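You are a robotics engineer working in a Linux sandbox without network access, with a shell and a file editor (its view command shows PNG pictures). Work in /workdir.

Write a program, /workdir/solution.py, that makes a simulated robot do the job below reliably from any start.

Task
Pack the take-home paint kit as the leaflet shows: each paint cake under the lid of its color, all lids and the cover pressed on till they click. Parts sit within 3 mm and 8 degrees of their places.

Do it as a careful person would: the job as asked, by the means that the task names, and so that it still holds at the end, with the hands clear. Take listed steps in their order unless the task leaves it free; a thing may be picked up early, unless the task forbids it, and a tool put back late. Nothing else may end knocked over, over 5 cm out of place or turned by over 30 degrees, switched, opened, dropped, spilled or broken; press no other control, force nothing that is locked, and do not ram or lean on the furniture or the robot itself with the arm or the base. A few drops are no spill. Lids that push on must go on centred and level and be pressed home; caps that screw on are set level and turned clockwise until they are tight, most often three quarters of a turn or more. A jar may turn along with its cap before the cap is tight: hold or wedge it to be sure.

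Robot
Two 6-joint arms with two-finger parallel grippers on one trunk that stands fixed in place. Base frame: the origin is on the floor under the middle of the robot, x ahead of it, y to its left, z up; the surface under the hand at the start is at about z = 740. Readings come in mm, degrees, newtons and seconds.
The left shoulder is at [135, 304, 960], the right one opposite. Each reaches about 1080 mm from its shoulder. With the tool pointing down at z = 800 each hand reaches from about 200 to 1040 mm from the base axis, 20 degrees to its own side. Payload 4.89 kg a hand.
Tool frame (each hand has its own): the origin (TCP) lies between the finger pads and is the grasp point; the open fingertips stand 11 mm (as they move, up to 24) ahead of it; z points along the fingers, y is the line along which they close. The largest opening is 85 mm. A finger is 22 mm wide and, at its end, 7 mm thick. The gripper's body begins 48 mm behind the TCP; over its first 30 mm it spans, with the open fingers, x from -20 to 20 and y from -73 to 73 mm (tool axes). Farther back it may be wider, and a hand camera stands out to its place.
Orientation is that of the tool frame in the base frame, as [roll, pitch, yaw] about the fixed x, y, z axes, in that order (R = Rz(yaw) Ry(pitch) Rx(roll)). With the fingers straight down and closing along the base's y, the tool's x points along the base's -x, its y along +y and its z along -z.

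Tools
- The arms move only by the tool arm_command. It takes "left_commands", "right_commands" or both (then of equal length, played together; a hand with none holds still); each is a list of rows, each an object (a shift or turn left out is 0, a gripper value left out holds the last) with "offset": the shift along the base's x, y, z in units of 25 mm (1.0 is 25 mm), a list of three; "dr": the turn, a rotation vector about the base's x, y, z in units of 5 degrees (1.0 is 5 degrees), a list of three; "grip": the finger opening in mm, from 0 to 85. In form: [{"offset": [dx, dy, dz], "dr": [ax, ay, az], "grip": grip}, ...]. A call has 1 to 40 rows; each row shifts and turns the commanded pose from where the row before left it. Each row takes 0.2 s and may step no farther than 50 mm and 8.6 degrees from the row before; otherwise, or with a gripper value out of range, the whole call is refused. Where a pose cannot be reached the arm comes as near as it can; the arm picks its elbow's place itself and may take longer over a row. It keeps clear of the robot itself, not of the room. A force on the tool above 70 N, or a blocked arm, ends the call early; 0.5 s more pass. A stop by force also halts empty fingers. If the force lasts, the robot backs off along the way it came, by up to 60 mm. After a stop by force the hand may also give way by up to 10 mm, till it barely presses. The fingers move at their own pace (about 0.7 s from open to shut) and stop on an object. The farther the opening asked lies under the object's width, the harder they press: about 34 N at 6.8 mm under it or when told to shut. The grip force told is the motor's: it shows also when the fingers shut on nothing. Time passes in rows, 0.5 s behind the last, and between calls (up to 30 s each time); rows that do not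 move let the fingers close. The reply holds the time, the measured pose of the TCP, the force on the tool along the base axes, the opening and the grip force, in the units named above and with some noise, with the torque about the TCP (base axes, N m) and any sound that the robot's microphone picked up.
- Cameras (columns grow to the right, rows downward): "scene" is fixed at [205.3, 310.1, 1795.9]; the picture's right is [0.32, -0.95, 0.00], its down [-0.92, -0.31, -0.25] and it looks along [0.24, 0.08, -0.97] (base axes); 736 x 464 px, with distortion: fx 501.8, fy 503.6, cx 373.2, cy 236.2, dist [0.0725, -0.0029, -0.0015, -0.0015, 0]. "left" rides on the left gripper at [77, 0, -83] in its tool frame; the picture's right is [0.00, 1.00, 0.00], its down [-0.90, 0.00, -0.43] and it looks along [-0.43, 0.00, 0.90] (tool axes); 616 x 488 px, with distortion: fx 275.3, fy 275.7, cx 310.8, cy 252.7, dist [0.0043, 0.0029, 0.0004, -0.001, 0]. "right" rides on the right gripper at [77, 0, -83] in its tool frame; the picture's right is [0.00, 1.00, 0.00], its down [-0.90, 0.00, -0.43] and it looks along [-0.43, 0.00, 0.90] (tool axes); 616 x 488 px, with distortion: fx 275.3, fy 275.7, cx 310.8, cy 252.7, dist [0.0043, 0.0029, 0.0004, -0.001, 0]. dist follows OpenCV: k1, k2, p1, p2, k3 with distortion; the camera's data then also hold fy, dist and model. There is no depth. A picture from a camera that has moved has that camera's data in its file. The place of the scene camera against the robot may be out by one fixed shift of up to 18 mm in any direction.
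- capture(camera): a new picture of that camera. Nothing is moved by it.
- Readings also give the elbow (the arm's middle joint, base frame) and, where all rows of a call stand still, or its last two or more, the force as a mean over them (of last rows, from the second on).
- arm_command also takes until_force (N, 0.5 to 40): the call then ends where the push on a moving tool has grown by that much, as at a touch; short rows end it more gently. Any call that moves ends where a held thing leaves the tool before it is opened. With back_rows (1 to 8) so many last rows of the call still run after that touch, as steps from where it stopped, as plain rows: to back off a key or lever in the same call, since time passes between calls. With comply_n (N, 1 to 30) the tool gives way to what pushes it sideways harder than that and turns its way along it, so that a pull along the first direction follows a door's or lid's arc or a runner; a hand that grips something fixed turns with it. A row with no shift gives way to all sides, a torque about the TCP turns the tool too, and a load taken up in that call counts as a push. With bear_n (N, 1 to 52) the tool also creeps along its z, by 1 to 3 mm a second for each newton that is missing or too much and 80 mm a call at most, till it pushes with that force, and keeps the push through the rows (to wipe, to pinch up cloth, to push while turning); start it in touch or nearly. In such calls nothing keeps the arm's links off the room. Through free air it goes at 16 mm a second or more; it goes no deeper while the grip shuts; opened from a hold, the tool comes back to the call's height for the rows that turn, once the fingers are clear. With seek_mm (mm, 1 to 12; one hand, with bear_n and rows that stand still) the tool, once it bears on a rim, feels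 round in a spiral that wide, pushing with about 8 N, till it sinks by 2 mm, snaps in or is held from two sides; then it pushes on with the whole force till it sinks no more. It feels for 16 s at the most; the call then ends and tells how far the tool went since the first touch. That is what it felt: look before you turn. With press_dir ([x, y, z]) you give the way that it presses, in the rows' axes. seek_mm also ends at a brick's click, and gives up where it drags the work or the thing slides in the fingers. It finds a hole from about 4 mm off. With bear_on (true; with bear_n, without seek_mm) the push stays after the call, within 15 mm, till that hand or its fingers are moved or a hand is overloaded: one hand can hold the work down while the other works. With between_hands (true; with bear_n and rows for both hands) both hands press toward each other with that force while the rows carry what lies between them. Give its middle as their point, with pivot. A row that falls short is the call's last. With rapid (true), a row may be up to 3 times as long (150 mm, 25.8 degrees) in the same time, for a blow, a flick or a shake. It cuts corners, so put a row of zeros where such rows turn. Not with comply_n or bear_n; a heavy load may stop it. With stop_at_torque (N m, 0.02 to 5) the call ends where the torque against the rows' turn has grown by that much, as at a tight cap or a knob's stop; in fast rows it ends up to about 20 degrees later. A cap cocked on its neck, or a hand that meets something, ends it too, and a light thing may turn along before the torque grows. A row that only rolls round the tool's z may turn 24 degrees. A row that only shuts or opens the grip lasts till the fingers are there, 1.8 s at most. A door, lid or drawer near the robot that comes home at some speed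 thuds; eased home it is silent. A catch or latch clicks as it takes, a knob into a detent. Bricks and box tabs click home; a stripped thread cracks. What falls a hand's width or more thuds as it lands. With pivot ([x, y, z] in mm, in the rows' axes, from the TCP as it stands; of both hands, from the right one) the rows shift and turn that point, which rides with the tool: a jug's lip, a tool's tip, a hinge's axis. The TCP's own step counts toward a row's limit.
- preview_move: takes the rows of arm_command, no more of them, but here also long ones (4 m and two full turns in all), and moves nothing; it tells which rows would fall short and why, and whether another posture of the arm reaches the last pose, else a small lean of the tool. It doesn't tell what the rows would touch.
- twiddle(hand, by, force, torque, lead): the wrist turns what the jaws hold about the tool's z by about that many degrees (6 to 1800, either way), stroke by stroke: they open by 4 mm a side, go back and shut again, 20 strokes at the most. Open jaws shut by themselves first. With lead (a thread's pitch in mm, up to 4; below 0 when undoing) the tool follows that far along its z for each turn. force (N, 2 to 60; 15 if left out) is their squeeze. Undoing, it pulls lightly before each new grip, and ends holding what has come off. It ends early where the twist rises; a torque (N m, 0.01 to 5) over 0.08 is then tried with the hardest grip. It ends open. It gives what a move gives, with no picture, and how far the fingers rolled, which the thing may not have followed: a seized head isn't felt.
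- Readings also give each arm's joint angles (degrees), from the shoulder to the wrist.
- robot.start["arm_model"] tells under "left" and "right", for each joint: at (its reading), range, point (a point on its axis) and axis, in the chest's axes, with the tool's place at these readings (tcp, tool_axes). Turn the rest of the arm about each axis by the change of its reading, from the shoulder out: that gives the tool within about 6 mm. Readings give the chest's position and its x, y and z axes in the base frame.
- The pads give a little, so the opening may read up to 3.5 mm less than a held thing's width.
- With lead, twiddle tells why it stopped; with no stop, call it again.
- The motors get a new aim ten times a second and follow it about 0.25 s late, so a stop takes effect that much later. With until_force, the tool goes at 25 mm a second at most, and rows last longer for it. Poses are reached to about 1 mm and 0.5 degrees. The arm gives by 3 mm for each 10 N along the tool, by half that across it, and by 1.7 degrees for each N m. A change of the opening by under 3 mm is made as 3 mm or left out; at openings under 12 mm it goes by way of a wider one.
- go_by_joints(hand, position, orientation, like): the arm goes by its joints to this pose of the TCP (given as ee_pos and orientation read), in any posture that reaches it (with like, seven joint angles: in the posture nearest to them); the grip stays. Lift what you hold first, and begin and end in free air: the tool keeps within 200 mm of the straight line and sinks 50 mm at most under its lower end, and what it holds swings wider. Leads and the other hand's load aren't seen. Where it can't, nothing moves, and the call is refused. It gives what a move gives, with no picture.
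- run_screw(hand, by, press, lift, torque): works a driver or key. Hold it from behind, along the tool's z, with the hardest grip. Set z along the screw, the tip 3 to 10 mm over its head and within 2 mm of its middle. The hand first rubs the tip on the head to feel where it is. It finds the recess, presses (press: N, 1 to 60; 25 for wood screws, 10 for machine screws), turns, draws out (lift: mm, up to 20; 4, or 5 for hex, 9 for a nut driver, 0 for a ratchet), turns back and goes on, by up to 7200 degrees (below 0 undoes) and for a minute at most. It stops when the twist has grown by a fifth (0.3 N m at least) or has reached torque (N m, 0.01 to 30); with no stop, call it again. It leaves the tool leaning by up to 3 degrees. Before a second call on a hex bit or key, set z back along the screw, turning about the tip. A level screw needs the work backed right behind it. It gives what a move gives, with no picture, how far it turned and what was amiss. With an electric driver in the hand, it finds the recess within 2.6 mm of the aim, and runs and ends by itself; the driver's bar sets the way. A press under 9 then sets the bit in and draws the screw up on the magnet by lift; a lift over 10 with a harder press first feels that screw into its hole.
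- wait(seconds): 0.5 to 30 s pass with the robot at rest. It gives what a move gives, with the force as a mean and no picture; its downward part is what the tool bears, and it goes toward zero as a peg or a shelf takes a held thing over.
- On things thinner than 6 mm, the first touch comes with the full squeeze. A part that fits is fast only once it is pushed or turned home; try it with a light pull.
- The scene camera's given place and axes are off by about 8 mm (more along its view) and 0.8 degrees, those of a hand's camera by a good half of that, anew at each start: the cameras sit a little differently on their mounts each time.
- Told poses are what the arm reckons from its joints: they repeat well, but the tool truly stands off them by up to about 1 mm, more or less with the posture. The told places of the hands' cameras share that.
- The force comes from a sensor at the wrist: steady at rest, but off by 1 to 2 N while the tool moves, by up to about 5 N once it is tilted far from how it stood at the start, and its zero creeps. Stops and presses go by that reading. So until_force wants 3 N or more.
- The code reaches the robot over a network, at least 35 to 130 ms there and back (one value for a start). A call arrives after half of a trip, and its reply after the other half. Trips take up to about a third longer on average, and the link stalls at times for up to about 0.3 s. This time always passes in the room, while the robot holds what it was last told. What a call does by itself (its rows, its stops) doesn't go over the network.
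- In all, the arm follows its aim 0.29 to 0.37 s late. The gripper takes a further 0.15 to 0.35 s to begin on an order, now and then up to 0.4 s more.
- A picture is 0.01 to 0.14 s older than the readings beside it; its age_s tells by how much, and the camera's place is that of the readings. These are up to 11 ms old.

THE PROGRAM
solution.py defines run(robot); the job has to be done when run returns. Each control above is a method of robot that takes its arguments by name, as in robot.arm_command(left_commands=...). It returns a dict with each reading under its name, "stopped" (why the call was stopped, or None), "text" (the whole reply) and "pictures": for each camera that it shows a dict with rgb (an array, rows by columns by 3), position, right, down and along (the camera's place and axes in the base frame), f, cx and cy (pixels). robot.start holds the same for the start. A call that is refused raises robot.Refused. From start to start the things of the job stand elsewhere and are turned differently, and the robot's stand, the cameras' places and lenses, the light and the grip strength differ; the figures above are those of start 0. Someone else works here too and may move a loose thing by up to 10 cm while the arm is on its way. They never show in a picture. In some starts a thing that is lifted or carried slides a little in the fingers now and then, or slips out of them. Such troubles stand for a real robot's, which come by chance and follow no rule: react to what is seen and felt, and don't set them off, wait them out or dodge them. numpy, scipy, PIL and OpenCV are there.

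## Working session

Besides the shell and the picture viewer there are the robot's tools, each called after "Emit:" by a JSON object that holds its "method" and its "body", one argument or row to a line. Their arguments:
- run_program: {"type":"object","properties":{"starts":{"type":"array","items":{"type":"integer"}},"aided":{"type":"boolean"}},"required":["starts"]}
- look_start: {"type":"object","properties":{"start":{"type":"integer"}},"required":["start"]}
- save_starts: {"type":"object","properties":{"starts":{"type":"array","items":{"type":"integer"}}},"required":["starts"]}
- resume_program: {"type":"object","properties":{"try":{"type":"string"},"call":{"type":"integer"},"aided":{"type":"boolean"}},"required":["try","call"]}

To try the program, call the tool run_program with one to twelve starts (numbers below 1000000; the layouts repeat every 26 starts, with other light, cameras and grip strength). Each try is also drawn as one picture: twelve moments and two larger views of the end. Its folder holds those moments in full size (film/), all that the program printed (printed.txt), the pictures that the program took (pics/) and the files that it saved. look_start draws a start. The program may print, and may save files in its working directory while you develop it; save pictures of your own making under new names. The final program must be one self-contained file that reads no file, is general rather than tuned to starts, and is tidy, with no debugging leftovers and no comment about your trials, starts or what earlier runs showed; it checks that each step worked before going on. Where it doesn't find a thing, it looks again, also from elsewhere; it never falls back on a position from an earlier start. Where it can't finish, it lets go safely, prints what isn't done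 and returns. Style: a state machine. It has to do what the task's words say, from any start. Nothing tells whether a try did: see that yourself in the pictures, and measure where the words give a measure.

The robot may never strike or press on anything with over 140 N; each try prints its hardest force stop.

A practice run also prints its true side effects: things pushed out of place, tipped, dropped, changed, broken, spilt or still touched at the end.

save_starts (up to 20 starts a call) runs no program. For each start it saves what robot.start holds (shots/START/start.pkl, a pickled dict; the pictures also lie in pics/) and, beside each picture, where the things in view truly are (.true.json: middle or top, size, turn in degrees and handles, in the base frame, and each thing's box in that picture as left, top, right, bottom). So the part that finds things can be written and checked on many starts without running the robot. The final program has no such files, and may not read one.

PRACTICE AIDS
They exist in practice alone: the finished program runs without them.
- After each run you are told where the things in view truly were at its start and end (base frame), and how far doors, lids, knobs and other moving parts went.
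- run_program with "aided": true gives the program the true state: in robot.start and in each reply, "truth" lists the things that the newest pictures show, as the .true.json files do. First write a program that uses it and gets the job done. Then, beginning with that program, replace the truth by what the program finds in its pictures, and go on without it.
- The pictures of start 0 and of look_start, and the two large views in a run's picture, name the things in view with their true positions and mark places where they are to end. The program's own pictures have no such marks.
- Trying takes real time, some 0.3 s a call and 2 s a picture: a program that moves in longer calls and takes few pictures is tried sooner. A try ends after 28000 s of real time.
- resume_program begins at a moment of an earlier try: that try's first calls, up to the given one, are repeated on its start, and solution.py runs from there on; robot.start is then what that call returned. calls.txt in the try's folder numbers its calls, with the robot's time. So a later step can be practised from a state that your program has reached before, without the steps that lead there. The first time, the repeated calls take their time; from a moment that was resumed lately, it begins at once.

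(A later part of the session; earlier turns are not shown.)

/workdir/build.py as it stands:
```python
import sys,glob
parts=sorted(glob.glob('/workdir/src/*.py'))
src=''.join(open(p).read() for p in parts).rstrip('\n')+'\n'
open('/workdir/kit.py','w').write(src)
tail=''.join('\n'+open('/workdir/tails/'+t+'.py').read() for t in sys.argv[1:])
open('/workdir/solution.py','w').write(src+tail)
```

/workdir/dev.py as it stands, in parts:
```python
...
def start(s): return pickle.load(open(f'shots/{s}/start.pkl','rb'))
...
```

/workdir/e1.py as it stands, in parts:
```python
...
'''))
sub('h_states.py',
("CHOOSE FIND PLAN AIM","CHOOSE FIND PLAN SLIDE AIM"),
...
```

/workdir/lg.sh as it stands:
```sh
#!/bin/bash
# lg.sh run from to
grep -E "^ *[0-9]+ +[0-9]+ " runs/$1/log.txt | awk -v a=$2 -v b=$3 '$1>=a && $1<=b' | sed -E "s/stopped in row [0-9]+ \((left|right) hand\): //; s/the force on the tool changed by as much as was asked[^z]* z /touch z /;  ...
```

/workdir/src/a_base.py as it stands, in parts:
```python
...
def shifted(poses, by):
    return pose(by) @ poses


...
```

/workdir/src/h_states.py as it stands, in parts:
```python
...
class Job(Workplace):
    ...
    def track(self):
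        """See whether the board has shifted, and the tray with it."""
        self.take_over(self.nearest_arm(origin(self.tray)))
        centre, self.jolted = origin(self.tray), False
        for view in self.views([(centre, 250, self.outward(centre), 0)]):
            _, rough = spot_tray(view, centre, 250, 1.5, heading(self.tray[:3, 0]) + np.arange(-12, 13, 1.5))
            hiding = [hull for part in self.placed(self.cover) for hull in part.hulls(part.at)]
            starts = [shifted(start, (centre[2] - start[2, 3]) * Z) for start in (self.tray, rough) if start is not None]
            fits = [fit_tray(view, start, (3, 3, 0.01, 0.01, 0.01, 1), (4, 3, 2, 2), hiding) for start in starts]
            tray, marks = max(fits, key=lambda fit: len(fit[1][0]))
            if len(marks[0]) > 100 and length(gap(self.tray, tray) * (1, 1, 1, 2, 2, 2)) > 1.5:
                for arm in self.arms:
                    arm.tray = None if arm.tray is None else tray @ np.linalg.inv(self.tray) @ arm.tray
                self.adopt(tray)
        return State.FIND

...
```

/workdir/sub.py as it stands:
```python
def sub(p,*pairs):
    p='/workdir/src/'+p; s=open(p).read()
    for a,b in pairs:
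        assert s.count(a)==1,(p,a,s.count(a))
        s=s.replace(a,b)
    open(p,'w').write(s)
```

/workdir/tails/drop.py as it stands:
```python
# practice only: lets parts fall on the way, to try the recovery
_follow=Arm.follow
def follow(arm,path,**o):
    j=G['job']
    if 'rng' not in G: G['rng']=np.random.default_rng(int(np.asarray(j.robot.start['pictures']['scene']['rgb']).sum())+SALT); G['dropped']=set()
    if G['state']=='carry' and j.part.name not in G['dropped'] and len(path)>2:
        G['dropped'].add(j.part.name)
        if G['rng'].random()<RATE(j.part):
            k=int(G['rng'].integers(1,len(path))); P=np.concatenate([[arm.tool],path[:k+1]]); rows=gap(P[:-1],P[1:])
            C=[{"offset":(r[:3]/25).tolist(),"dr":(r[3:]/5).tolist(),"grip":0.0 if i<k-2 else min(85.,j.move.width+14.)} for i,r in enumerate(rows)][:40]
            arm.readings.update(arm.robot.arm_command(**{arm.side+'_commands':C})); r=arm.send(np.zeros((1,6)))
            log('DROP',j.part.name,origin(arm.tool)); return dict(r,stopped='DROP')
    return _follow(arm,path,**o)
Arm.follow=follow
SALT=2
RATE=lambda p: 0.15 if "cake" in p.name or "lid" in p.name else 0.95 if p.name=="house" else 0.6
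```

```bash
cd /workdir && python - <<'E'
from sub import sub
sub('h_states.py',('''            starts = [shifted(start, (centre[2] - start[2, 3]) * Z) for start in (self.tray, rough) if start is not None]
''','''            starts = [shifted(at, (centre[2] - at[2, 3]) * Z) for at in (self.tray, rough) if at is not None]
'''))
E
sed -i 's/SALT=2/SALT=3/' tails/drop.py; python build.py log drop; rm -rf src_bak2; cp -r src src_bak2
```

```text
(no output)
```

Emit:
{"method": "run_program", "body": {
  "starts": [80,81,83,84,86,88,89,90,93,95,99,102],
  "aided": true
}}

```text
start 80: the program ran to its end; ended at 1134 s after 627 calls; force stops 0; side effects: none; picture: runs/030_start80/film.png
truly, at the start (base frame, mm): paint cake middle [590.0, 9.0, 766.0], turned 32.0 degrees; paint cake middle [605.0, 127.0, 766.0], turned -145.0 degrees; paint cake middle [682.0, -141.0, 766.0], turned -15.0 degrees; paint cake middle [381.0, -178.0, 756.0], turned -42.0 degrees; paint cake middle [450.0, -101.0, 766.0], turned -51.0 degrees; paint cake middle [482.0, -225.0, 766.0], turned -145.0 degrees; paint dauber middle [783.0, -91.0, 771.0], turned 173.0 degrees; flower stamp middle [647.0, -255.0, 768.0], turned 159.0 degrees; wooden house middle [810.0, 286.0, 772.0], turned -135.0 degrees; kit brush middle [657.0, 88.0, 759.0], turned 40.0 degrees; paste stick middle [944.0, 131.0, 762.0], turned -64.0 degrees; paint lid middle [571.0, -201.0, 757.0], turned 71.0 degrees; paint lid middle [619.0, -122.0, 757.0], turned -135.0 degrees; paint lid middle [668.0, -45.0, 757.0], turned -20.0 degrees; paint lid middle [501.0, -51.0, 757.0], turned -39.0 degrees; paint lid middle [718.0, -101.0, 757.0], turned 43.0 degrees
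truly, at the end (base frame, mm): paint cake middle [872.0, 91.0, 771.0], turned -133.0 degrees; paint cake middle [836.0, 126.0, 771.0], turned -53.0 degrees; paint cake middle [802.0, 91.0, 771.0], turned -79.0 degrees; paint cake middle [767.0, 57.0, 771.0], turned 109.0 degrees; paint dauber middle [767.0, -13.0, 776.0], turned -137.0 degrees; flower stamp middle [731.0, 23.0, 773.0], turned -136.0 degrees; wooden house middle [723.0, -21.0, 777.0], turned 135.0 degrees; kit brush middle [772.0, 129.0, 765.0], turned -135.0 degrees; paste stick middle [693.0, 50.0, 767.0], turned -135.0 degrees; paint lid middle [872.0, 91.0, 783.0], turned 17.0 degrees; paint lid middle [837.0, 56.0, 783.0], turned -107.0 degrees; paint lid middle [802.0, 22.0, 783.0], turned -17.0 degrees; paint lid middle [836.0, 125.0, 784.0], turned 3.0 degrees; paint lid middle [802.0, 91.0, 783.0], turned -67.0 degrees; paint lid middle [767.0, 57.0, 783.0], turned -97.0 degrees; case cover middle [777.0, 63.0, 791.0], turned 45.0 degrees
The paint kit is packed.
t 1134 real 1442 57 grasp yellow cake: the fingers did not close on it; 106 carry red cake: DROP; 141 carry purple cake: DROP; 189 side green cake; seek green cake; 228 carry purple lid: it slipped out of the fingers; seek purple lid; seek green lid; 296 aim yellow lid: it is not where it was; 373 carry house: DROP; 388 side house; 407 side house; seek house; 446 carry stamp: DROP; seek stamp; 482 carry dauber: DROP; 542 side brush; 549 carry brush: DROP; 592 carry cover: DROP; seek cover

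start 81: the program ran to its end; ended at 995 s after 538 calls; force stops 0; side effects: none; picture: runs/030_start81/film.png
truly, at the start (base frame, mm): paint cake middle [547.0, -280.0, 756.0], turned 134.0 degrees; paint cake middle [503.0, -145.0, 766.0], turned 46.0 degrees; paint cake middle [627.0, -54.0, 766.0], turned -51.0 degrees; paint cake middle [722.0, -304.0, 756.0], turned 50.0 degrees; paint cake middle [518.0, 2.0, 759.0], turned -167.0 degrees; paint cake middle [709.0, -70.0, 766.0], turned -108.0 degrees; paint dauber middle [690.0, 84.0, 771.0], turned 173.0 degrees; flower stamp middle [711.0, -162.0, 768.0], turned 91.0 degrees; wooden house middle [880.0, 287.0, 772.0], turned -135.0 degrees; kit brush middle [732.0, 188.0, 759.0], turned 71.0 degrees; paste stick middle [878.0, 446.0, 750.0], turned -145.0 degrees; paint lid middle [532.0, -207.0, 757.0], turned 44.0 degrees; paint lid middle [663.0, -227.0, 757.0], turned 39.0 degrees; paint lid middle [657.0, -8.0, 757.0], turned -139.0 degrees; paint lid middle [767.0, -217.0, 754.0], turned -84.0 degrees; paint lid middle [591.0, -119.0, 757.0], turned -135.0 degrees
truly, at the end (base frame, mm): paint cake middle [943.0, 92.0, 771.0], turned -73.0 degrees; paint cake middle [909.0, 57.0, 771.0], turned 81.0 degrees; paint cake middle [874.0, 23.0, 771.0], turned -39.0 degrees; paint cake middle [908.0, 127.0, 771.0], turned 116.0 degrees; paint cake middle [873.0, 93.0, 771.0], turned -137.0 degrees; paint cake middle [838.0, 58.0, 771.0], turned -131.0 degrees; paint dauber middle [838.0, -12.0, 776.0], turned 78.0 degrees; flower stamp middle [803.0, 24.0, 773.0], turned -45.0 degrees; wooden house middle [795.0, -20.0, 777.0], turned 135.0 degrees; kit brush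 middle [843.0, 130.0, 764.0], turned -136.0 degrees; paste stick middle [766.0, 52.0, 768.0], turned -135.0 degrees; paint lid middle [943.0, 92.0, 783.0], turned 80.0 degrees; paint lid middle [909.0, 57.0, 783.0], turned 26.0 degrees; paint lid middle [874.0, 23.0, 783.0], turned -167.0 degrees; paint lid middle [908.0, 127.0, 783.0], turned -19.0 degrees; paint lid middle [873.0, 93.0, 783.0], turned -143.0 degrees
The paint kit is packed.
t 995 real 1295 125 carry blue cake: DROP; 302 carry house: it slipped out of the fingers; 332 carry stamp: DROP; seek stamp; 360 stuck stamp; seek stamp; 367 stuck stamp; seek stamp; 383 carry dauber: DROP; 432 carry stick: DROP; 491 stuck brush

start 83: the program ran to its end; ended at 927 s after 482 calls; force stops 0; side effects: none; picture: runs/030_start83/film.png
truly, at the start (base frame, mm): paint cake middle [682.0, -153.0, 766.0], turned -93.0 degrees; paint cake middle [594.0, 38.0, 766.0], turned -105.0 degrees; paint cake middle [571.0, -240.0, 766.0], turned -135.0 degrees; paint cake middle [511.0, -170.0, 766.0], turned 159.0 degrees; paint cake middle [511.0, -258.0, 766.0], turned 5.0 degrees; paint cake middle [475.0, -356.0, 756.0], turned 140.0 degrees; paint dauber middle [444.0, -291.0, 764.0], turned 114.0 degrees; flower stamp middle [605.0, -173.0, 768.0], turned -50.0 degrees; wooden house middle [810.0, 216.0, 772.0], turned -135.0 degrees; kit brush middle [725.0, 156.0, 759.0], turned 26.0 degrees; paste stick middle [940.0, 62.0, 762.0], turned -8.0 degrees; paint lid middle [460.0, -213.0, 757.0], turned 127.0 degrees; paint lid middle [492.0, -98.0, 757.0], turned 70.0 degrees; paint lid middle [402.0, -120.0, 752.0], turned 87.0 degrees; paint lid middle [631.0, 91.0, 757.0],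 turned 79.0 degrees; paint lid middle [593.0, -302.0, 757.0], turned -21.0 degrees
truly, at the end (base frame, mm): paint cake middle [872.0, 20.0, 771.0], turned -90.0 degrees; paint cake middle [837.0, -15.0, 771.0], turned -112.0 degrees; paint cake middle [803.0, -50.0, 771.0], turned -133.0 degrees; paint cake middle [837.0, 56.0, 771.0], turned 151.0 degrees; paint cake middle [802.0, 20.0, 771.0], turned 5.0 degrees; paint cake middle [768.0, -15.0, 771.0], turned -131.0 degrees; paint dauber middle [768.0, -84.0, 776.0], turned -124.0 degrees; flower stamp middle [733.0, -49.0, 773.0], turned 45.0 degrees; wooden house middle [724.0, -93.0, 777.0], turned -45.0 degrees; kit brush middle [772.0, 58.0, 764.0], turned -135.0 degrees; paste stick middle [694.0, -20.0, 767.0], turned -135.0 degrees; paint lid middle [872.0, 20.0, 783.0], turned 111.0 degrees; paint lid middle [837.0, -15.0, 783.0], turned 135.0 degrees; paint lid middle [803.0, -50.0, 783.0], turned -135.0 degrees; paint lid middle [837.0, 56.0, 783.0], turned 137.0 degrees; paint lid middle [802.0, 20.0, 783.0], turned 2.0 degrees
The paint kit is packed.
t 926 real 1227 228 carry orange lid: DROP; 293 carry house: DROP; seek house; seek stamp; seek dauber; 388 carry brush: DROP; 416 side brush

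start 84: the program ran to its end; ended at 965 s after 537 calls; force stops 0; side effects: none; picture: runs/030_start84/film.png
truly, at the start (base frame, mm): paint cake middle [611.0, 194.0, 756.0], turned 48.0 degrees; paint cake middle [666.0, 6.0, 766.0], turned 123.0 degrees; paint cake middle [687.0, -151.0, 766.0], turned 155.0 degrees; paint cake middle [511.0, -188.0, 766.0], turned -34.0 degrees; paint cake middle [716.0, 208.0, 766.0], turned 31.0 degrees; paint cake middle [452.0, 32.0, 756.0], turned 51.0 degrees; paint dauber middle [670.0, -221.0, 771.0], turned -180.0 degrees; flower stamp middle [629.0, -177.0, 768.0], turned -29.0 degrees; wooden house middle [845.0, 322.0, 772.0], turned -135.0 degrees; kit brush middle [746.0, 252.0, 759.0], turned 144.0 degrees; paste stick middle [969.0, 442.0, 762.0], turned -15.0 degrees; paint lid middle [427.0, -115.0, 755.0], turned 93.0 degrees; paint lid middle [614.0, -21.0, 757.0], turned -64.0 degrees; paint lid middle [581.0, 122.0, 754.0], turned -134.0 degrees; paint lid middle [566.0, 64.0, 757.0], turned -137.0 degrees; paint lid middle [576.0, -91.0, 757.0], turned -25.0 degrees
truly, at the end (base frame, mm): paint cake middle [907.0, 125.0, 771.0], turned -33.0 degrees; paint cake middle [872.0, 161.0, 771.0], turned 13.0 degrees; paint cake middle [837.0, 126.0, 771.0], turned 35.0 degrees; paint cake middle [802.0, 91.0, 771.0], turned 9.0 degrees; paint dauber middle [803.0, 22.0, 776.0], turned 123.0 degrees; flower stamp middle [767.0, 58.0, 773.0], turned 46.0 degrees; wooden house middle [759.0, 13.0, 777.0], turned 135.0 degrees; kit brush middle [807.0, 164.0, 764.0], turned -135.0 degrees; paste stick middle [730.0, 85.0, 767.0], turned -135.0 degrees; paint lid middle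 [907.0, 125.0, 783.0], turned -135.0 degrees; paint lid middle [872.0, 91.0, 783.0], turned -29.0 degrees; paint lid middle [837.0, 56.0, 783.0], turned -180.0 degrees; paint lid middle [872.0, 161.0, 783.0], turned 118.0 degrees; paint lid middle [837.0, 126.0, 783.0], turned -136.0 degrees; paint lid middle [802.0, 91.0, 783.0], turned 145.0 degrees; case cover middle [813.0, 98.0, 791.0], turned -135.0 degrees
The paint kit is packed.
t 965 real 1351 111 carry purple cake: DROP; 190 carry blue lid: DROP; seek blue lid; 321 carry house: DROP; seek house; seek stamp; 371 carry dauber: DROP; 412 carry stick: DROP; 453 carry brush: DROP; 503 carry cover: DROP

start 86: the program ran to its end; ended at 886 s after 503 calls; force stops 0; side effects: none; picture: runs/030_start86/film.png
truly, at the start (base frame, mm): paint cake middle [422.0, 110.0, 759.0], turned -79.0 degrees; paint cake middle [600.0, 259.0, 766.0], turned 86.0 degrees; paint cake middle [423.0, 255.0, 766.0], turned 136.0 degrees; paint cake middle [525.0, 167.0, 766.0], turned 37.0 degrees; paint cake middle [619.0, 474.0, 766.0], turned -48.0 degrees; paint cake middle [527.0, 399.0, 766.0], turned -177.0 degrees; paint dauber middle [575.0, 308.0, 771.0], turned -96.0 degrees; flower stamp middle [340.0, 316.0, 768.0], turned 174.0 degrees; wooden house middle [370.0, 725.0, 772.0], turned -90.0 degrees; kit brush middle [380.0, 333.0, 759.0], turned -90.0 degrees; paste stick middle [377.0, 633.0, 762.0], turned 4.0 degrees; paint lid middle [323.0, 192.0, 753.0], turned 45.0 degrees; paint lid middle [612.0, 183.0, 757.0], turned 75.0 degrees; paint lid middle [349.0, 569.0, 757.0], turned 141.0 degrees; paint lid middle [362.0, 442.0, 757.0], turned -62.0 degrees; paint lid middle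 [329.0, 127.0, 752.0], turned 142.0 degrees
truly, at the end (base frame, mm): paint cake middle [553.0, 631.0, 771.0], turned 54.0 degrees; paint cake middle [503.0, 631.0, 771.0], turned 98.0 degrees; paint dauber middle [552.0, 483.0, 776.0], turned -54.0 degrees; flower stamp middle [502.0, 483.0, 773.0], turned -90.0 degrees; wooden house middle [527.0, 446.0, 777.0], turned -180.0 degrees; kit brush middle [455.0, 587.0, 764.0], turned -90.0 degrees; paste stick middle [456.0, 476.0, 767.0], turned -90.0 degrees; paint lid middle [553.0, 631.0, 783.0], turned 52.0 degrees; paint lid middle [552.0, 581.0, 783.0], turned 127.0 degrees; paint lid middle [553.0, 532.0, 783.0], turned 50.0 degrees; paint lid middle [503.0, 631.0, 783.0], turned 27.0 degrees; paint lid middle [502.0, 581.0, 783.0], turned -75.0 degrees; paint lid middle [503.0, 532.0, 783.0], turned 34.0 degrees; case cover middle [506.0, 544.0, 791.0], turned 90.0 degrees; kit case middle [506.0, 544.0, 761.0], turned -90.0 degrees; paint kit board middle [485.0, 545.0, 751.0], turned -90.0 degrees
The paint kit is packed.
t 886 real 1176 42 carry yellow cake: DROP; 201 carry blue lid: SLIP; 247 carry green lid: DROP; 329 carry red lid: DROP; seek house; seek stamp; 428 carry stick: DROP; seek cover

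start 88: the program ran to its end; ended at 1081 s after 605 calls; force stops 0; side effects: none; picture: runs/030_start88/film.png
truly, at the start (base frame, mm): paint cake middle [583.0, -324.0, 766.0], turned -82.0 degrees; paint cake middle [710.0, 167.0, 766.0], turned -33.0 degrees; paint cake middle [592.0, -254.0, 766.0], turned 50.0 degrees; paint cake middle [540.0, -278.0, 766.0], turned -87.0 degrees; paint cake middle [707.0, -291.0, 759.0], turned 56.0 degrees; paint cake middle [680.0, -344.0, 756.0], turned 47.0 degrees; paint dauber middle [677.0, -211.0, 771.0], turned -166.0 degrees; flower stamp middle [450.0, -97.0, 768.0], turned 44.0 degrees; wooden house middle [810.0, 216.0, 772.0], turned -135.0 degrees; kit brush middle [585.0, 140.0, 748.0], turned -129.0 degrees; paste stick middle [819.0, 297.0, 760.0], turned -51.0 degrees; paint lid middle [630.0, -160.0, 757.0], turned -139.0 degrees; paint lid middle [463.0, -245.0, 757.0], turned 26.0 degrees; paint lid middle [581.0, -50.0, 757.0], turned 28.0 degrees; paint lid middle [359.0, -179.0, 752.0], turned 15.0 degrees; paint lid middle [513.0, -17.0, 754.0], turned -147.0 degrees
truly, at the end (base frame, mm): paint cake middle [872.0, 20.0, 771.0], turned -67.0 degrees; paint cake middle [838.0, -15.0, 771.0], turned -55.0 degrees; paint cake middle [803.0, -49.0, 771.0], turned 68.0 degrees; paint cake middle [837.0, 55.0, 771.0], turned -96.0 degrees; paint cake middle [802.0, 21.0, 771.0], turned 101.0 degrees; paint cake middle [767.0, -13.0, 771.0], turned 144.0 degrees; paint dauber middle [768.0, -85.0, 776.0], turned -177.0 degrees; flower stamp middle [732.0, -49.0, 773.0], turned 135.0 degrees; wooden house middle [724.0, -93.0, 777.0], turned 135.0 degrees; kit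 brush middle [774.0, 58.0, 765.0], turned -135.0 degrees; paste stick middle [694.0, -20.0, 768.0], turned -135.0 degrees; paint lid middle [872.0, 20.0, 783.0], turned -171.0 degrees; paint lid middle [838.0, -15.0, 783.0], turned 69.0 degrees; paint lid middle [803.0, -49.0, 783.0], turned 54.0 degrees; paint lid middle [837.0, 55.0, 783.0], turned -90.0 degrees; paint lid middle [802.0, 21.0, 783.0], turned 105.0 degrees
The paint kit is packed.
t 1081 real 1363 104 aim purple cake: there is no room above it; 120 carry purple cake: DROP; 253 carry green lid: it slipped out of the fingers; 269 side green lid; 271 aim green lid: it is not where it was; 353 carry red lid: DROP; 401 carry house: DROP; seek house; seek stamp; 457 carry dauber: it slipped out of the fingers; 473 side dauber; 547 carry brush: DROP; seek cover

start 89: the program ran to its end; ended at 1015 s after 562 calls; force stops 0; side effects: none; picture: runs/030_start89/film.png
truly, at the start (base frame, mm): paint cake middle [607.0, 197.0, 756.0], turned -133.0 degrees; paint cake middle [416.0, -124.0, 766.0], turned 113.0 degrees; paint cake middle [668.0, -233.0, 766.0], turned 70.0 degrees; paint cake middle [473.0, -248.0, 759.0], turned -124.0 degrees; paint cake middle [668.0, -74.0, 766.0], turned -135.0 degrees; paint cake middle [613.0, -5.0, 766.0], turned 42.0 degrees; paint dauber middle [597.0, -110.0, 771.0], turned -107.0 degrees; flower stamp middle [822.0, -49.0, 768.0], turned 19.0 degrees; wooden house middle [810.0, 286.0, 772.0], turned -135.0 degrees; kit brush middle [689.0, 152.0, 765.0], turned -135.0 degrees; paste stick middle [943.0, 421.0, 762.0], turned -150.0 degrees; paint lid middle [576.0, 97.0, 757.0], turned 88.0 degrees; paint lid middle [584.0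, -250.0, 757.0], turned 107.0 degrees; paint lid middle [458.0, -177.0, 757.0], turned -27.0 degrees; paint lid middle [408.0, -51.0, 754.0], turned -58.0 degrees; paint lid middle [499.0, -134.0, 757.0], turned -63.0 degrees
truly, at the end (base frame, mm): paint cake middle [872.0, 91.0, 771.0], turned 87.0 degrees; paint cake middle [803.0, 21.0, 771.0], turned 135.0 degrees; paint cake middle [837.0, 126.0, 771.0], turned 9.0 degrees; paint cake middle [767.0, 57.0, 771.0], turned 15.0 degrees; paint dauber middle [768.0, -13.0, 776.0], turned -69.0 degrees; flower stamp middle [733.0, 22.0, 773.0], turned 135.0 degrees; wooden house middle [723.0, -21.0, 777.0], turned 135.0 degrees; kit brush middle [773.0, 130.0, 765.0], turned -135.0 degrees; paste stick middle [694.0, 51.0, 768.0], turned -135.0 degrees; paint lid middle [872.0, 91.0, 783.0], turned 105.0 degrees; paint lid middle [837.0, 56.0, 783.0], turned 156.0 degrees; paint lid middle [803.0, 21.0, 783.0], turned -70.0 degrees; paint lid middle [837.0, 126.0, 783.0], turned -101.0 degrees; paint lid middle [801.0, 91.0, 783.0], turned -50.0 degrees; paint lid middle [767.0, 56.0, 784.0], turned 122.0 degrees; case cover middle [778.0, 64.0, 791.0], turned -135.0 degrees
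The paint kit is packed.
t 1015 real 1290 55 aim yellow cake: it is not where it was; 78 carry yellow cake: DROP; 164 carry blue cake: it slipped out of the fingers; seek purple lid; 340 carry house: DROP; seek house; 414 carry stick: DROP; 429 side stick; 473 carry brush: it slipped out of the fingers; 528 carry cover: DROP

start 90: the program ran to its end; ended at 875 s after 474 calls; force stops 0; side effects: none; picture: runs/030_start90/film.png
truly, at the start (base frame, mm): paint cake middle [581.0, 192.0, 766.0], turned 39.0 degrees; paint cake middle [336.0, 478.0, 766.0], turned 80.0 degrees; paint cake middle [457.0, 109.0, 759.0], turned 144.0 degrees; paint cake middle [587.0, 137.0, 766.0], turned 7.0 degrees; paint cake middle [369.0, 240.0, 766.0], turned -104.0 degrees; paint cake middle [370.0, 408.0, 766.0], turned 129.0 degrees; paint dauber middle [465.0, 275.0, 771.0], turned 156.0 degrees; flower stamp middle [396.0, 136.0, 768.0], turned -110.0 degrees; wooden house middle [370.0, 725.0, 772.0], turned -90.0 degrees; kit brush middle [360.0, 637.0, 759.0], turned 47.0 degrees; paste stick middle [376.0, 906.0, 762.0], turned 123.0 degrees; paint lid middle [336.0, 162.0, 757.0], turned 170.0 degrees; paint lid middle [518.0, 354.0, 757.0], turned -123.0 degrees; paint lid middle [452.0, 370.0, 757.0], turned -90.0 degrees; paint lid middle [401.0, 303.0, 757.0], turned -148.0 degrees; paint lid middle [476.0, 210.0, 757.0], turned -67.0 degrees
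truly, at the end (base frame, mm): paint cake middle [551.0, 534.0, 771.0], turned -83.0 degrees; paint dauber middle [551.0, 485.0, 776.0], turned -151.0 degrees; flower stamp middle [501.0, 484.0, 773.0], turned 0.0 degrees; wooden house middle [526.0, 448.0, 777.0], turned 0.0 degrees; kit brush middle [455.0, 588.0, 765.0], turned -90.0 degrees; paste stick middle [455.0, 478.0, 768.0], turned -90.0 degrees; paint lid middle [552.0, 632.0, 783.0], turned -129.0 degrees; paint lid middle [551.0, 582.0, 783.0], turned -81.0 degrees; paint lid middle [551.0, 534.0, 783.0], turned -141.0 degrees; paint lid middle [502.0, 632.0, 783.0], turned -84.0 degrees; paint lid middle [501.0, 582.0, 783.0], turned 17.0 degrees; paint lid middle [502.0, 534.0, 783.0], turned 169.0 degrees; case cover middle [504.0, 546.0, 791.0], turned 90.0 degrees; kit case middle [504.0, 546.0, 761.0], turned -90.0 degrees; paint kit board middle [485.0, 545.0, 751.0], turned -90.0 degrees
The paint kit is packed.
t 875 real 1243 seek yellow lid; 253 carry house: DROP; 268 side house; 286 side house; seek house; seek stamp; seek dauber; 365 carry stick: DROP; 440 carry cover: it slipped out of the fingers

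start 93: the program ran to its end; ended at 934 s after 522 calls; force stops 0; side effects: none; picture: runs/030_start93/film.png
truly, at the start (base frame, mm): paint cake middle [297.0, 162.0, 756.0], turned 94.0 degrees; paint cake middle [395.0, 405.0, 766.0], turned -95.0 degrees; paint cake middle [622.0, 207.0, 766.0], turned -34.0 degrees; paint cake middle [592.0, 87.0, 756.0], turned 0.0 degrees; paint cake middle [487.0, 378.0, 766.0], turned -77.0 degrees; paint cake middle [357.0, 240.0, 766.0], turned -167.0 degrees; paint dauber middle [576.0, 390.0, 771.0], turned -133.0 degrees; flower stamp middle [555.0, 78.0, 754.0], turned 108.0 degrees; wooden house middle [370.0, 725.0, 772.0], turned -90.0 degrees; kit brush middle [355.0, 488.0, 760.0], turned 119.0 degrees; paste stick middle [390.0, 900.0, 762.0], turned -155.0 degrees; paint lid middle [400.0, 152.0, 757.0], turned -75.0 degrees; paint lid middle [517.0, 258.0, 757.0], turned 147.0 degrees; paint lid middle [621.0, 487.0, 757.0], turned -82.0 degrees; paint lid middle [341.0, 334.0, 757.0], turned -146.0 degrees; paint lid middle [455.0, 293.0, 757.0], turned 66.0 degrees
truly, at the end (base frame, mm): paint cake middle [552.0, 630.0, 771.0], turned 113.0 degrees; paint cake middle [502.0, 631.0, 771.0], turned 35.0 degrees; paint cake middle [501.0, 582.0, 771.0], turned -136.0 degrees; paint cake middle [502.0, 532.0, 771.0], turned -132.0 degrees; paint dauber middle [551.0, 484.0, 776.0], turned 170.0 degrees; flower stamp middle [501.0, 484.0, 773.0], turned 90.0 degrees; wooden house middle [526.0, 446.0, 777.0], turned -180.0 degrees; kit brush middle [454.0, 587.0, 765.0], turned -90.0 degrees; paste stick middle [454.0, 477.0, 767.0], turned -90.0 degrees; paint lid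 middle [552.0, 630.0, 783.0], turned -9.0 degrees; paint lid middle [552.0, 581.0, 783.0], turned -163.0 degrees; paint lid middle [552.0, 532.0, 783.0], turned -143.0 degrees; paint lid middle [502.0, 631.0, 783.0], turned -164.0 degrees; paint lid middle [501.0, 582.0, 783.0], turned -180.0 degrees; paint lid middle [502.0, 532.0, 783.0], turned -14.0 degrees; case cover middle [504.0, 544.0, 791.0], turned -90.0 degrees
The paint kit is packed.
t 934 real 1297 67 side red cake; 118 carry blue cake: DROP; 152 side green cake; 304 carry house: DROP; seek house; 346 carry stamp: DROP; 362 side stamp; 400 carry dauber: DROP; 460 carry brush: DROP; seek cover

start 95: the program ran to its end; ended at 1112 s after 622 calls; force stops 0; side effects: none; picture: runs/030_start95/film.png
truly, at the start (base frame, mm): paint cake middle [752.0, -82.0, 766.0], turned 161.0 degrees; paint cake middle [642.0, 20.0, 766.0], turned -98.0 degrees; paint cake middle [683.0, -133.0, 766.0], turned -4.0 degrees; paint cake middle [527.0, 33.0, 756.0], turned 47.0 degrees; paint cake middle [644.0, -301.0, 766.0], turned 2.0 degrees; paint cake middle [546.0, -89.0, 766.0], turned 13.0 degrees; paint dauber middle [827.0, -121.0, 771.0], turned 47.0 degrees; flower stamp middle [791.0, -244.0, 754.0], turned 96.0 degrees; wooden house middle [880.0, 286.0, 772.0], turned -135.0 degrees; kit brush middle [760.0, 152.0, 765.0], turned -135.0 degrees; paste stick middle [996.0, 434.0, 762.0], turned 154.0 degrees; paint lid middle [615.0, -61.0, 757.0], turned 130.0 degrees; paint lid middle [654.0, 111.0, 757.0], turned -115.0 degrees; paint lid middle [441.0, -91.0, 755.0], turned 50.0 degrees; paint lid middle [711.0, -260.0, 757.0], turned 40.0 degrees; paint lid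 middle [700.0, 173.0, 754.0], turned 86.0 degrees
truly, at the end (base frame, mm): paint cake middle [941.0, 92.0, 771.0], turned -166.0 degrees; paint cake middle [906.0, 127.0, 771.0], turned 109.0 degrees; paint cake middle [872.0, 92.0, 771.0], turned 53.0 degrees; paint cake middle [837.0, 58.0, 771.0], turned 31.0 degrees; paint dauber middle [837.0, -12.0, 776.0], turned 55.0 degrees; flower stamp middle [802.0, 23.0, 773.0], turned 45.0 degrees; wooden house middle [793.0, -21.0, 777.0], turned 135.0 degrees; kit brush middle [842.0, 129.0, 765.0], turned -135.0 degrees; paste stick middle [764.0, 51.0, 767.0], turned -136.0 degrees; paint lid middle [941.0, 92.0, 783.0], turned 153.0 degrees; paint lid middle [907.0, 57.0, 783.0], turned -94.0 degrees; paint lid middle [873.0, 22.0, 783.0], turned -155.0 degrees; paint lid middle [906.0, 127.0, 783.0], turned 85.0 degrees; paint lid middle [872.0, 92.0, 783.0], turned 151.0 degrees; paint lid middle [837.0, 58.0, 783.0], turned 32.0 degrees; case cover middle [848.0, 64.0, 791.0], turned 45.0 degrees
The paint kit is packed.
t 1112 real 1524 60 carry yellow cake: DROP; 105 aim red cake: it is not where it was; seek green lid; seek yellow lid; seek red lid; 332 carry house: DROP; 353 side brush; 360 carry brush: DROP; 382 side brush; 394 side house; 412 side house; seek house; 451 side stamp; seek dauber; 516 carry stick: DROP; 588 carry cover: DROP

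start 99: the program ran to its end; ended at 1047 s after 579 calls; force stops 0; side effects: none; picture: runs/030_start99/film.png
truly, at the start (base frame, mm): paint cake middle [354.0, 427.0, 766.0], turned 76.0 degrees; paint cake middle [295.0, 520.0, 756.0], turned 86.0 degrees; paint cake middle [611.0, 372.0, 766.0], turned 168.0 degrees; paint cake middle [502.0, 137.0, 766.0], turned 84.0 degrees; paint cake middle [380.0, 155.0, 766.0], turned 65.0 degrees; paint cake middle [586.0, 108.0, 760.0], turned 83.0 degrees; paint dauber middle [537.0, 287.0, 771.0], turned -11.0 degrees; flower stamp middle [638.0, 274.0, 768.0], turned 102.0 degrees; wooden house middle [370.0, 725.0, 772.0], turned -90.0 degrees; kit brush middle [316.0, 614.0, 757.0], turned 179.0 degrees; paste stick middle [365.0, 658.0, 762.0], turned 179.0 degrees; paint lid middle [336.0, 275.0, 757.0], turned 49.0 degrees; paint lid middle [585.0, 226.0, 757.0], turned -169.0 degrees; paint lid middle [322.0, 190.0, 753.0], turned -130.0 degrees; paint lid middle [453.0, 300.0, 757.0], turned -76.0 degrees; paint lid middle [436.0, 359.0, 757.0], turned 169.0 degrees
truly, at the end (base frame, mm): paint cake middle [550.0, 632.0, 771.0], turned 153.0 degrees; paint cake middle [500.0, 631.0, 771.0], turned 154.0 degrees; paint cake middle [500.0, 582.0, 771.0], turned 122.0 degrees; paint cake middle [501.0, 533.0, 771.0], turned -160.0 degrees; paint dauber middle [551.0, 484.0, 776.0], turned -59.0 degrees; flower stamp middle [501.0, 484.0, 773.0], turned -180.0 degrees; wooden house middle [526.0, 447.0, 777.0], turned -180.0 degrees; kit brush middle [453.0, 588.0, 764.0], turned -90.0 degrees; paste stick middle [454.0, 477.0, 768.0], turned -90.0 degrees; paint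 lid middle [550.0, 632.0, 784.0], turned 1.0 degrees; paint lid middle [551.0, 582.0, 783.0], turned -113.0 degrees; paint lid middle [551.0, 533.0, 783.0], turned 2.0 degrees; paint lid middle [500.0, 631.0, 783.0], turned -13.0 degrees; paint lid middle [500.0, 582.0, 783.0], turned -134.0 degrees; paint lid middle [501.0, 533.0, 783.0], turned 85.0 degrees; case cover middle [503.0, 545.0, 791.0], turned 91.0 degrees
The paint kit is packed.
t 1047 real 1345 42 carry yellow cake: DROP; 76 side orange cake; 94 side orange cake; 132 carry red cake: DROP; 181 aim blue cake: it is not where it was; 349 carry house: DROP; 364 side house; 382 side house; seek house; 434 carry dauber: DROP; seek dauber; 482 carry stick: DROP; 544 carry cover: DROP; seek cover

start 102: the program ran to its end; ended at 1124 s after 609 calls; force stops 0; side effects: none; picture: runs/030_start102/film.png
truly, at the start (base frame, mm): paint cake middle [295.0, 223.0, 756.0], turned -84.0 degrees; paint cake middle [518.0, 369.0, 766.0], turned 6.0 degrees; paint cake middle [617.0, 425.0, 766.0], turned 105.0 degrees; paint cake middle [393.0, 155.0, 766.0], turned -25.0 degrees; paint cake middle [332.0, 590.0, 766.0], turned -30.0 degrees; paint cake middle [479.0, 266.0, 766.0], turned -27.0 degrees; paint dauber middle [289.0, 303.0, 756.0], turned 89.0 degrees; flower stamp middle [555.0, 273.0, 768.0], turned 19.0 degrees; wooden house middle [370.0, 725.0, 772.0], turned -90.0 degrees; kit brush middle [380.0, 545.0, 765.0], turned -90.0 degrees; paste stick middle [351.0, 887.0, 762.0], turned -68.0 degrees; paint lid middle [594.0, 213.0, 757.0], turned -87.0 degrees; paint lid middle [389.0, 305.0, 757.0], turned -45.0 degrees; paint lid middle [414.0, 219.0, 757.0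], turned -66.0 degrees; paint lid middle [320.0, 419.0, 753.0], turned -166.0 degrees; paint lid middle [536.0, 197.0, 757.0], turned 111.0 degrees
truly, at the end (base frame, mm): paint cake middle [552.0, 631.0, 771.0], turned -79.0 degrees; paint cake middle [502.0, 631.0, 771.0], turned 36.0 degrees; paint cake middle [502.0, 582.0, 771.0], turned 175.0 degrees; paint dauber middle [551.0, 484.0, 776.0], turned 104.0 degrees; flower stamp middle [502.0, 483.0, 773.0], turned 90.0 degrees; wooden house middle [526.0, 446.0, 777.0], turned 180.0 degrees; kit brush middle [454.0, 587.0, 764.0], turned -90.0 degrees; paste stick middle [454.0, 477.0, 767.0], turned -90.0 degrees; paint lid middle [552.0, 631.0, 783.0], turned -34.0 degrees; paint lid middle [551.0, 581.0, 783.0], turned 2.0 degrees; paint lid middle [551.0, 532.0, 783.0], turned -7.0 degrees; paint lid middle [502.0, 631.0, 783.0], turned -125.0 degrees; paint lid middle [502.0, 582.0, 783.0], turned -112.0 degrees; paint lid middle [501.0, 533.0, 783.0], turned 3.0 degrees; case cover middle [504.0, 545.0, 791.0], turned -90.0 degrees; kit case middle [504.0, 545.0, 761.0], turned -90.0 degrees
The paint kit is packed.
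t 1124 real 1420 67 side red cake; 105 carry purple cake: DROP; 140 carry blue cake: DROP; 155 side blue cake; 278 carry yellow lid: DROP; seek yellow lid; 367 carry house: DROP; 397 aim stamp: it is not where it was; seek stamp; 432 side dauber; 439 carry dauber: DROP; seek dauber; 506 carry brush: it slipped out of the fingers; 575 carry cover: DROP
```

```bash
cd /workdir && for b in 019 020 021 024 027 030; do echo -n "$b: "; for p in house stamp dauber cover lid cake; do echo -n "$p $(cat runs/${b}_*/printed.txt | grep -o "seek [a-z ]*$p" | wc -l)  "; done; echo; done; for r in 030_start83 030_start86 030_start90 030_start81; do echo $r; ./lg.sh $r 280 400 | grep -A6 -E "grasp (house|stamp|dauber) -> CARRY" | grep -vE "^--|recover|locate|DROP|track|grasp" | head -24; done
```

```text
019: house 7  stamp 1  dauber 2  cover 1  lid 4  cake 3  
020: house 5  stamp 2  dauber 2  cover 1  lid 6  cake 3  
021: house 10  stamp 3  dauber 0  cover 3  lid 3  cake 2  
024: house 9  stamp 6  dauber 3  cover 4  lid 7  cake 4  
027: house 4  stamp 4  dauber 3  cover 2  lid 3  cake 1  
030: house 10  stamp 10  dauber 5  cover 5  lid 9  cake 1  
030_start83
 296 536 tray 223 [-0.5 0.6 -0. 0. -0. 0.1]
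 296 536 tray 223 [0.6 -0.5 -0. 0. -0. 0.1]
 315 583 fit house 0.63 0.74* 0.75 [-1.9 0.3 2.1 0.1 -0. 0.2]
 315 583 tray 87 [-0.1 -0.2 0.7 0. 0. 0.]
 318 586 {uf: 5} touch z 810.0 F [-0.2, 1.8, 0.6] 
 319 588 {'bear_n': 10, 'seek_mm': 3} it sank and bears again, or is held from two sides z 796.9 F [0.0, 2.0, 2.0] 
 319 594 insert house -> RELEASE rest [0.5 -2.3 -1.2 -0.5 -0.7 -0.]
 322 597 fit house 0.62* 0.59 0.67 [-0.3 -0.5 0.3 0.7 -0.3 0.4]
 329 610 fit stamp 0.82* 0.82 0.82 [-0. 0.2 -0.1 0.1 0.8 -0.3]
 329 610 tray 151 [-1.2 -0. 0.1 -0. 0. 0.]
 332 613 {uf: 5} touch z 809.0 F [-0.2, 0.1, 0.7] 
 333 615 {'bear_n': 10, 'seek_mm': 3} it sank and bears again, or is held from two sides z 796.1 F [0.5, 0.1, 2.3] 
 333 620 insert stamp -> RELEASE rest [0.6 -1.7 -0.5 0.2 -0.2 -0.1]
 336 623 fit stamp 0.77* 0.78 0.79 [0.7 -1.1 -0.2 0.7 1.1 -0.3]
 349 651 fit dauber 0.74* 0.75 0.79 [-0.5 0.2 0. -0.1 -0.7 0.1]
 349 651 tray 84 [0.3 -0.9 0.3 0. -0. 0.]
 352 654 {uf: 5} touch z 815.1 F [0.3, 0.8, -1.1] 
 353 656 {'bear_n': 10, 'seek_mm': 3} None z 802.4 F [0.5, 2.4, 6.5] 
 353 674 insert dauber -> RELEASE rest [-1.8 1. -0.5 -0.6 -1.8 3.8]
 356 678 fit dauber 0.60* 0.65 0.65 [-1.2 0.8 -0.4 -0.4 -1.8 -0.]
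030_start86
 375 656 fit house 0.51 0.63* 0.65 [-1.6 0.1 1.6 -0.1 0. 0.]
 375 656 tray 137 [0. -0.8 0. 0. 0.2 0.]
 378 658 {uf: 5} touch z 808.7 F [0.7, 0.2, 1.4] 
 379 660 {'bear_n': 10, 'seek_mm': 3} it sank and bears again, or is held from two sides z 796.7 F [0.2, 0.3, 2.0] 
 379 663 insert house -> RELEASE rest [0.1 0.1 -1.5 0. -0.1 -0.4]
 382 666 fit house 0.68 0.76* 0.77 [-0.8 0.2 -1.3 -0.2 -0. -0.1]
 395 698 fit stamp 0.78* 0.78 0.78 [-0.1 0.1 0. 0.1 0.7 -0.1]
 395 698 tray 152 [-0.6 -0.5 0. -0. 0. -0.1]
 398 701 {uf: 5} touch z 811.0 F [-0.2, 0.4, 0.6] 
 399 703 {'bear_n': 10, 'seek_mm': 3} it sank and bears again, or is held from two sides z 797.7 F [0.0, 0.5, 2.2] 
 399 709 insert stamp -> RELEASE rest [-0.2 -1.1 -0.2 0.4 0.2 0.6]
030_start90
 293 523 fit house 0.58 0.72* 0.77 [-2.7 0.3 2. -0.3 -0.1 0.2]
 296 528 insert house -> RELEASE rest [-0.2 -0. -2. 0.1 -0.1 0.4]
 304 548 find house -> PLAN at [592.8 260.2 771.4] tilt 0 TRUE d=[-0.2 1.2 -0.6] tilt 0
 304 548 plan house -> AIM l 4.2 w6 tilt 7/7 inc 0 open 17/9 el 115/135
 306 552 aim 0.80 [0.3 -0.3 -0. -0. 0. 0.2]
 311 562 fit house 0.53 0.65* 0.68 [-2.3 0.2 4.3 -0.1 0.1 0.2]
 311 562 tray 134 [-0.8 -0.3 -0. -0. 0. -0.]
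 314 565 {uf: 5} touch z 812.4 F [-0.6, 0.2, 2.0] 
 315 567 {'bear_n': 10, 'seek_mm': 3} it sank and bears again, or is held from two sides z 799.2 F [-0.5, 1.3, 1.8] 
 315 573 insert house -> RELEASE rest [2.9 -0.5 -3.9 -0.3 -0.3 -0.4]
 318 576 fit house 0.76* 0.76 0.73 [-0.3 -0.6 -0.2 0.2 0.2 0.5]
 325 590 fit stamp 0.80* 0.80 0.80 [-0.6 0.3 -0.4 0.2 0.6 -0.1]
 325 590 tray 154 [-1.1 -0.8 0.2 -0. 0. 0.]
 328 593 {uf: 5} touch z 809.4 F [-0.8, 0.3, 1.6] 
 329 594 {'bear_n': 10, 'seek_mm': 3} it sank and bears again, or is held from two sides z 796.4 F [-1.0, 0.6, 2.6] 
 329 600 insert stamp -> RELEASE rest [1.1 -0.5 -0.1 -0.3 0.1 -0.]
 332 602 fit stamp 0.81* 0.82 0.83 [1. -0.5 -0.3 -0.2 0.1 -0.]
 339 616 fit dauber 0.74* 0.74 0.75 [-0.2 0.1 0. 0.7 -0.4 -0.]
 339 616 tray 150 [0.6 -1. 0.1 0. 0. 0.]
 342 619 {uf: 5} touch z 812.8 F [-0.8, 0.1, 1.3] 
 343 621 {'bear_n': 10, 'seek_mm': 3} it sank and bears again, or is held from two sides z 801.0 F [0.4, -0.2, 0.7] 
 343 628 insert dauber -> RELEASE rest [-2.3 2.2 -0.1 -0.5 -0.6 0.9]
 346 631 fit dauber 0.67 0.75* 0.75 [-3. 0.3 2.3 -0.6 0.6 0.1]
030_start81
 302 544 !! carry house Setback('it slipped out of the fingers')
 305 547 tray 209 [0.1 0.2 0. 0. 0. 0.1]
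 305 547 tray 209 [1.2 -0.8 0. 0. 0. 0.1]
 319 575 fit house 0.58* 0.61 0.71 [-0.1 0.1 -0. -0. -0. 0.1]
 319 575 tray 131 [0.1 -0.3 -0.4 0. 0. 0.1]
 322 578 {uf: 5} touch z 796.9 F [0.0, -0.4, 1.4] 
 322 580 insert house -> RELEASE rest [0. 0.1 0.6 0. 0. -0.4]
 325 583 fit house 0.71 0.77* 0.79 [0.5 0.3 -0.6 0.4 -0.5 -0.]
 325 583 verify house -> CHOOSE at [795.1 -20.6 777.1] tilt 0 TRUE d=[0.1 0.4 0.1] tilt 0
 336 605 tray 191 [0.5 0.2 0. -0. 0. 0.1]
 336 605 tray 191 [1.6 -0.9 0. -0. 0. 0.1]
 355 651 fit stamp 0.65* 0.67 0.68 [-0.1 0.1 0.3 0.1 0.2 -0.]
 355 651 tray 168 [0.4 0.4 0.2 -0.1 -0. 0.]
 358 654 {uf: 5} touch z 814.5 F [-0.1, 0.6, 1.0] 
 359 656 {'bear_n': 10, 'seek_mm': 3} None z 812.6 F [2.7, -3.4, 7.9] 
 360 674 insert stamp -> CARRY rest [-3.9 4.2 51.7 -0.5 -1.3 -2.]
 362 675 fit stamp 0.59* 0.63 0.71 [-0.9 0.2 -0.1 -0.1 -1.6 0.1]
 386 723 tray 155 [-0.7 0.6 0. -0. 0. -0.2]
 386 723 tray 155 [0.3 -0.4 0. -0. 0. -0.2]
```

```bash
cd /workdir && ./lg.sh 030_start81 336 378; ./lg.sh 030_start81 478 500; ./lg.sh 030_start88 100 118;  ./lg.sh 030_start80 50 62
```

```text
 336 605 tray 191 [0.5 0.2 0. -0. 0. 0.1]
 336 605 tray 191 [1.6 -0.9 0. -0. 0. 0.1]
 336 605 track stamp -> FIND [848.8 63.9 769.6] -44.9
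 342 614 locate stamp 0.80 [766.4 -75.3 765.4] tilt 90
 348 630 locate stamp 0.83 [766.8 -75.1 766.4] tilt 90
 348 630 find stamp -> PLAN at [766.8 -75.1 766.4] tilt 90 TRUE d=[-0.2 -0.1 0.4] tilt 90
 348 630 plan stamp -> AIM l 8.9 w28 tilt 53/37 inc 0 open 17/9 el 66/61
 350 638 aim 0.59 [0.2 -0.1 0.3 0.3 -0.1 0.2]
 350 638 aim stamp -> GRASP at [767. -75.3 766.7] tilt 90 TRUE d=[-0. -0.3 0.7] tilt 90
 353 644 grasp stamp -> CARRY opening 28.2
 355 651 fit stamp 0.65* 0.67 0.68 [-0.1 0.1 0.3 0.1 0.2 -0.]
 355 651 tray 168 [0.4 0.4 0.2 -0.1 -0. 0.]
 358 654 {uf: 5} touch z 814.5 F [-0.1, 0.6, 1.0] 
 359 656 {'bear_n': 10, 'seek_mm': 3} None z 812.6 F [2.7, -3.4, 7.9] 
 360 674 insert stamp -> CARRY rest [-3.9 4.2 51.7 -0.5 -1.3 -2.]
 362 675 fit stamp 0.59* 0.63 0.71 [-0.9 0.2 -0.1 -0.1 -1.6 0.1]
 362 675 tray 163 [-0.9 0.8 2.5 1. 1. -0.3]
 365 678 {uf: 5} touch z 815.6 F [-0.4, 0.7, 0.8] 
 366 680 {'bear_n': 10, 'seek_mm': 3} it sank and bears again, or is held from two sides z 813.4 F [-1.4, 1.1, 1.5] 
 367 696 insert stamp -> CARRY rest [1.9 -2.8 54.5 0.8 0.3 1.2]
 369 696 fit stamp 0.66* 0.67 0.71 [-0.5 0. 0.2 0.1 -1.9 -0.3]
 369 696 tray 167 [0.2 -0.1 0.3 -0.1 -0. -0.1]
 372 699 {uf: 5} touch z 814.2 F [-0.5, 0.4, 0.4] 
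 373 701 {'bear_n': 10, 'seek_mm': 3} it sank and bears again, or is held from two sides z 802.1 F [-1.4, -0.2, 0.7] 
 373 705 insert stamp -> RELEASE rest [-1.7 0.9 0.7 -0.1 -0.2 0.]
 376 708 fit stamp 0.73* 0.77 0.77 [-0.4 1.5 0.3 -0.9 -0.5 -0.3]
 376 708 verify stamp -> CHOOSE at [803.9 22.9 773.] tilt 0 TRUE d=[0.9 -1.1 -0.] tilt 0
 376 708 plan dauber -> AIM l 3.9 w14 tilt 7/7 inc 0 open 17/9 el 90/44
 378 712 aim 0.67 [-0.1 0.3 0. 0. 0. -0.7]
 378 712 aim dauber -> GRASP at [690.2 83.9 771.] tilt 0 TRUE d=[0.2 -0.1 0.] tilt 0
 479 903 fit brush 0.74* 0.74 0.74 [-0.4 0.1 -0. -0. -0. -0.2]
 479 903 tray 44 [-0. 1. 0. 0. -0. -0.1]
 482 906 {uf: 3.5} touch z 794.8 F [0.0, 0.8, 0.9] 
 484 909 {uf: 3.5} touch z 794.8 F [-0.4, 0.6, 0.5] 
 486 912 {uf: 3.5} touch z 796.2 F [-0.9, 0.1, -0.1] 
 488 914 {uf: 3.5} touch z 795.4 F [-0.4, 0.8, 0.7] 
 490 916 {uf: 3.5} touch z 796.7 F [-0.7, -0.3, 0.7] 
 491 919 insert brush -> CARRY rest [1.5 1. 51.5 -0.2 0.2 -0.3]
 493 920 fit brush 0.72* 0.74 0.73 [-0.1 0.1 0. 0. -0.2 -0.]
 493 920 tray 46 [-0.3 0.7 0. -0. -0. -0.2]
 496 925 insert brush -> RELEASE rest [0.4 -0. 0.5 -0. 0.3 -0.2]
 499 928 fit brush 0.65* 0.65 0.66 [0.3 -0. 0.2 1.1 -1.2 0.2]
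 499 928 verify brush -> CHOOSE at [843.7 130.1 764.1] tilt 90 TRUE d=[0.7 1.1 0.1] tilt 0
 104 189 locate purple cake 0.63 [679.4 -343.7 756.2] tilt 89
 104 189 ends purple cake [-0.5, 0.2] FLIP
 104 189 find purple cake -> PLAN at [679.8 -344.1 756.2] tilt 90 TRUE d=[-0.2 -0.1 0.2] tilt 90
 104 189 plan purple cake -> AIM r 8.8 w32 tilt 52/37 inc 0 open 17/9 el 60/87
 104 189 !! aim purple cake Setback('there is no room above it')
 105 192 recover purple cake -> FIND 
 107 195 tray 275 [0.3 0.2 0. 0. -0. 0.]
 107 195 tray 275 [0.3 0.2 0. 0. -0. 0.]
 107 195 track purple cake -> FIND [777.7 -6.6 770.2] -45.1
 113 205 locate purple cake 0.63 [679.8 -344.2 756.1] tilt 90
 113 205 ends purple cake [0.1, -0.6] 
 113 205 find purple cake -> PLAN at [679.8 -344.2 756.1] tilt 90 TRUE d=[-0.2 -0.2 0.1] tilt 90
 113 205 plan purple cake -> AIM r 11.7 w32 tilt 45/45 inc 0 open 17/9 el 67/94
 115 212 aim 0.70 [0.2 0.1 -0. -0. -0. -0.5]
 115 212 aim purple cake -> GRASP at [680. -344.2 756.1] tilt 89 TRUE d=[0. -0.2 0.1] tilt 90
 118 220 grasp purple cake -> CARRY opening 31.2
 53 89 locate red cake 0.84 [590.6 9.7 766.8] tilt 0
 53 89 locate red lid 0.88 [571.6 -200.4 757.4] tilt 0
 53 89 locate orange cake 0.87 [604.7 126.9 766.8] tilt 0
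 53 89 locate orange lid 0.87 [619.8 -121. 757.4] tilt 0
 53 89 locate yellow cake 0.85 [682. -140.7 766.8] tilt 0
 53 89 locate yellow lid 0.82 [668.4 -43.8 757.4] tilt 0
 53 89 locate green cake 0.70 [381.3 -178.3 756.6] tilt 89
 53 89 locate green lid 0.71 [500.7 -50.8 757.4] tilt 0
 53 89 locate brush 0.83 [657.2 88.9 760.] tilt 90
 53 89 locate cover 0.87 [1043. 278.9 809.6] tilt 0
 53 89 locate blue cake 0.82 [450.7 -100.9 766.8] tilt 0
 53 89 locate blue lid 0.81 [718.1 -100.3 757.4] tilt 0
 53 89 locate purple cake 0.86 [482.7 -224.4 766.8] tilt 0
 53 89 locate purple lid 0.76 [558.9 -276.7 757.4] tilt 0
 53 89 locate stick 0.82 [943.9 132.2 763.1] tilt 89
 53 89 locate stamp 0.80 [647.2 -254.4 768.6] tilt 0
 53 89 locate dauber 0.74 [783.5 -89.5 772.1] tilt 0
 53 89 survey yellow cake -> CHOOSE 
 53 89 plan yellow cake -> AIM l 4.0 w32 tilt 0/0 inc 0 open 17/9 el 53/51
 55 106 aim 0.68 [0.4 -0.6 0. 0. 0. 0.5]
 55 106 aim yellow cake -> GRASP at [682.5 -141.2 766.8] tilt 0 TRUE d=[0.5 -0.2 0.8] tilt 0
 57 110 !! grasp yellow cake Setback('the fingers did not close on it')
 59 113 recover yellow cake -> FIND 
 61 115 tray 394 [0.1 -0.1 0. -0. -0. 0.]
 61 115 tray 394 [0.1 -0.1 0. -0. -0. 0.]
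 61 115 track yellow cake -> FIND [778.2 64.2 770.7] -44.9
```

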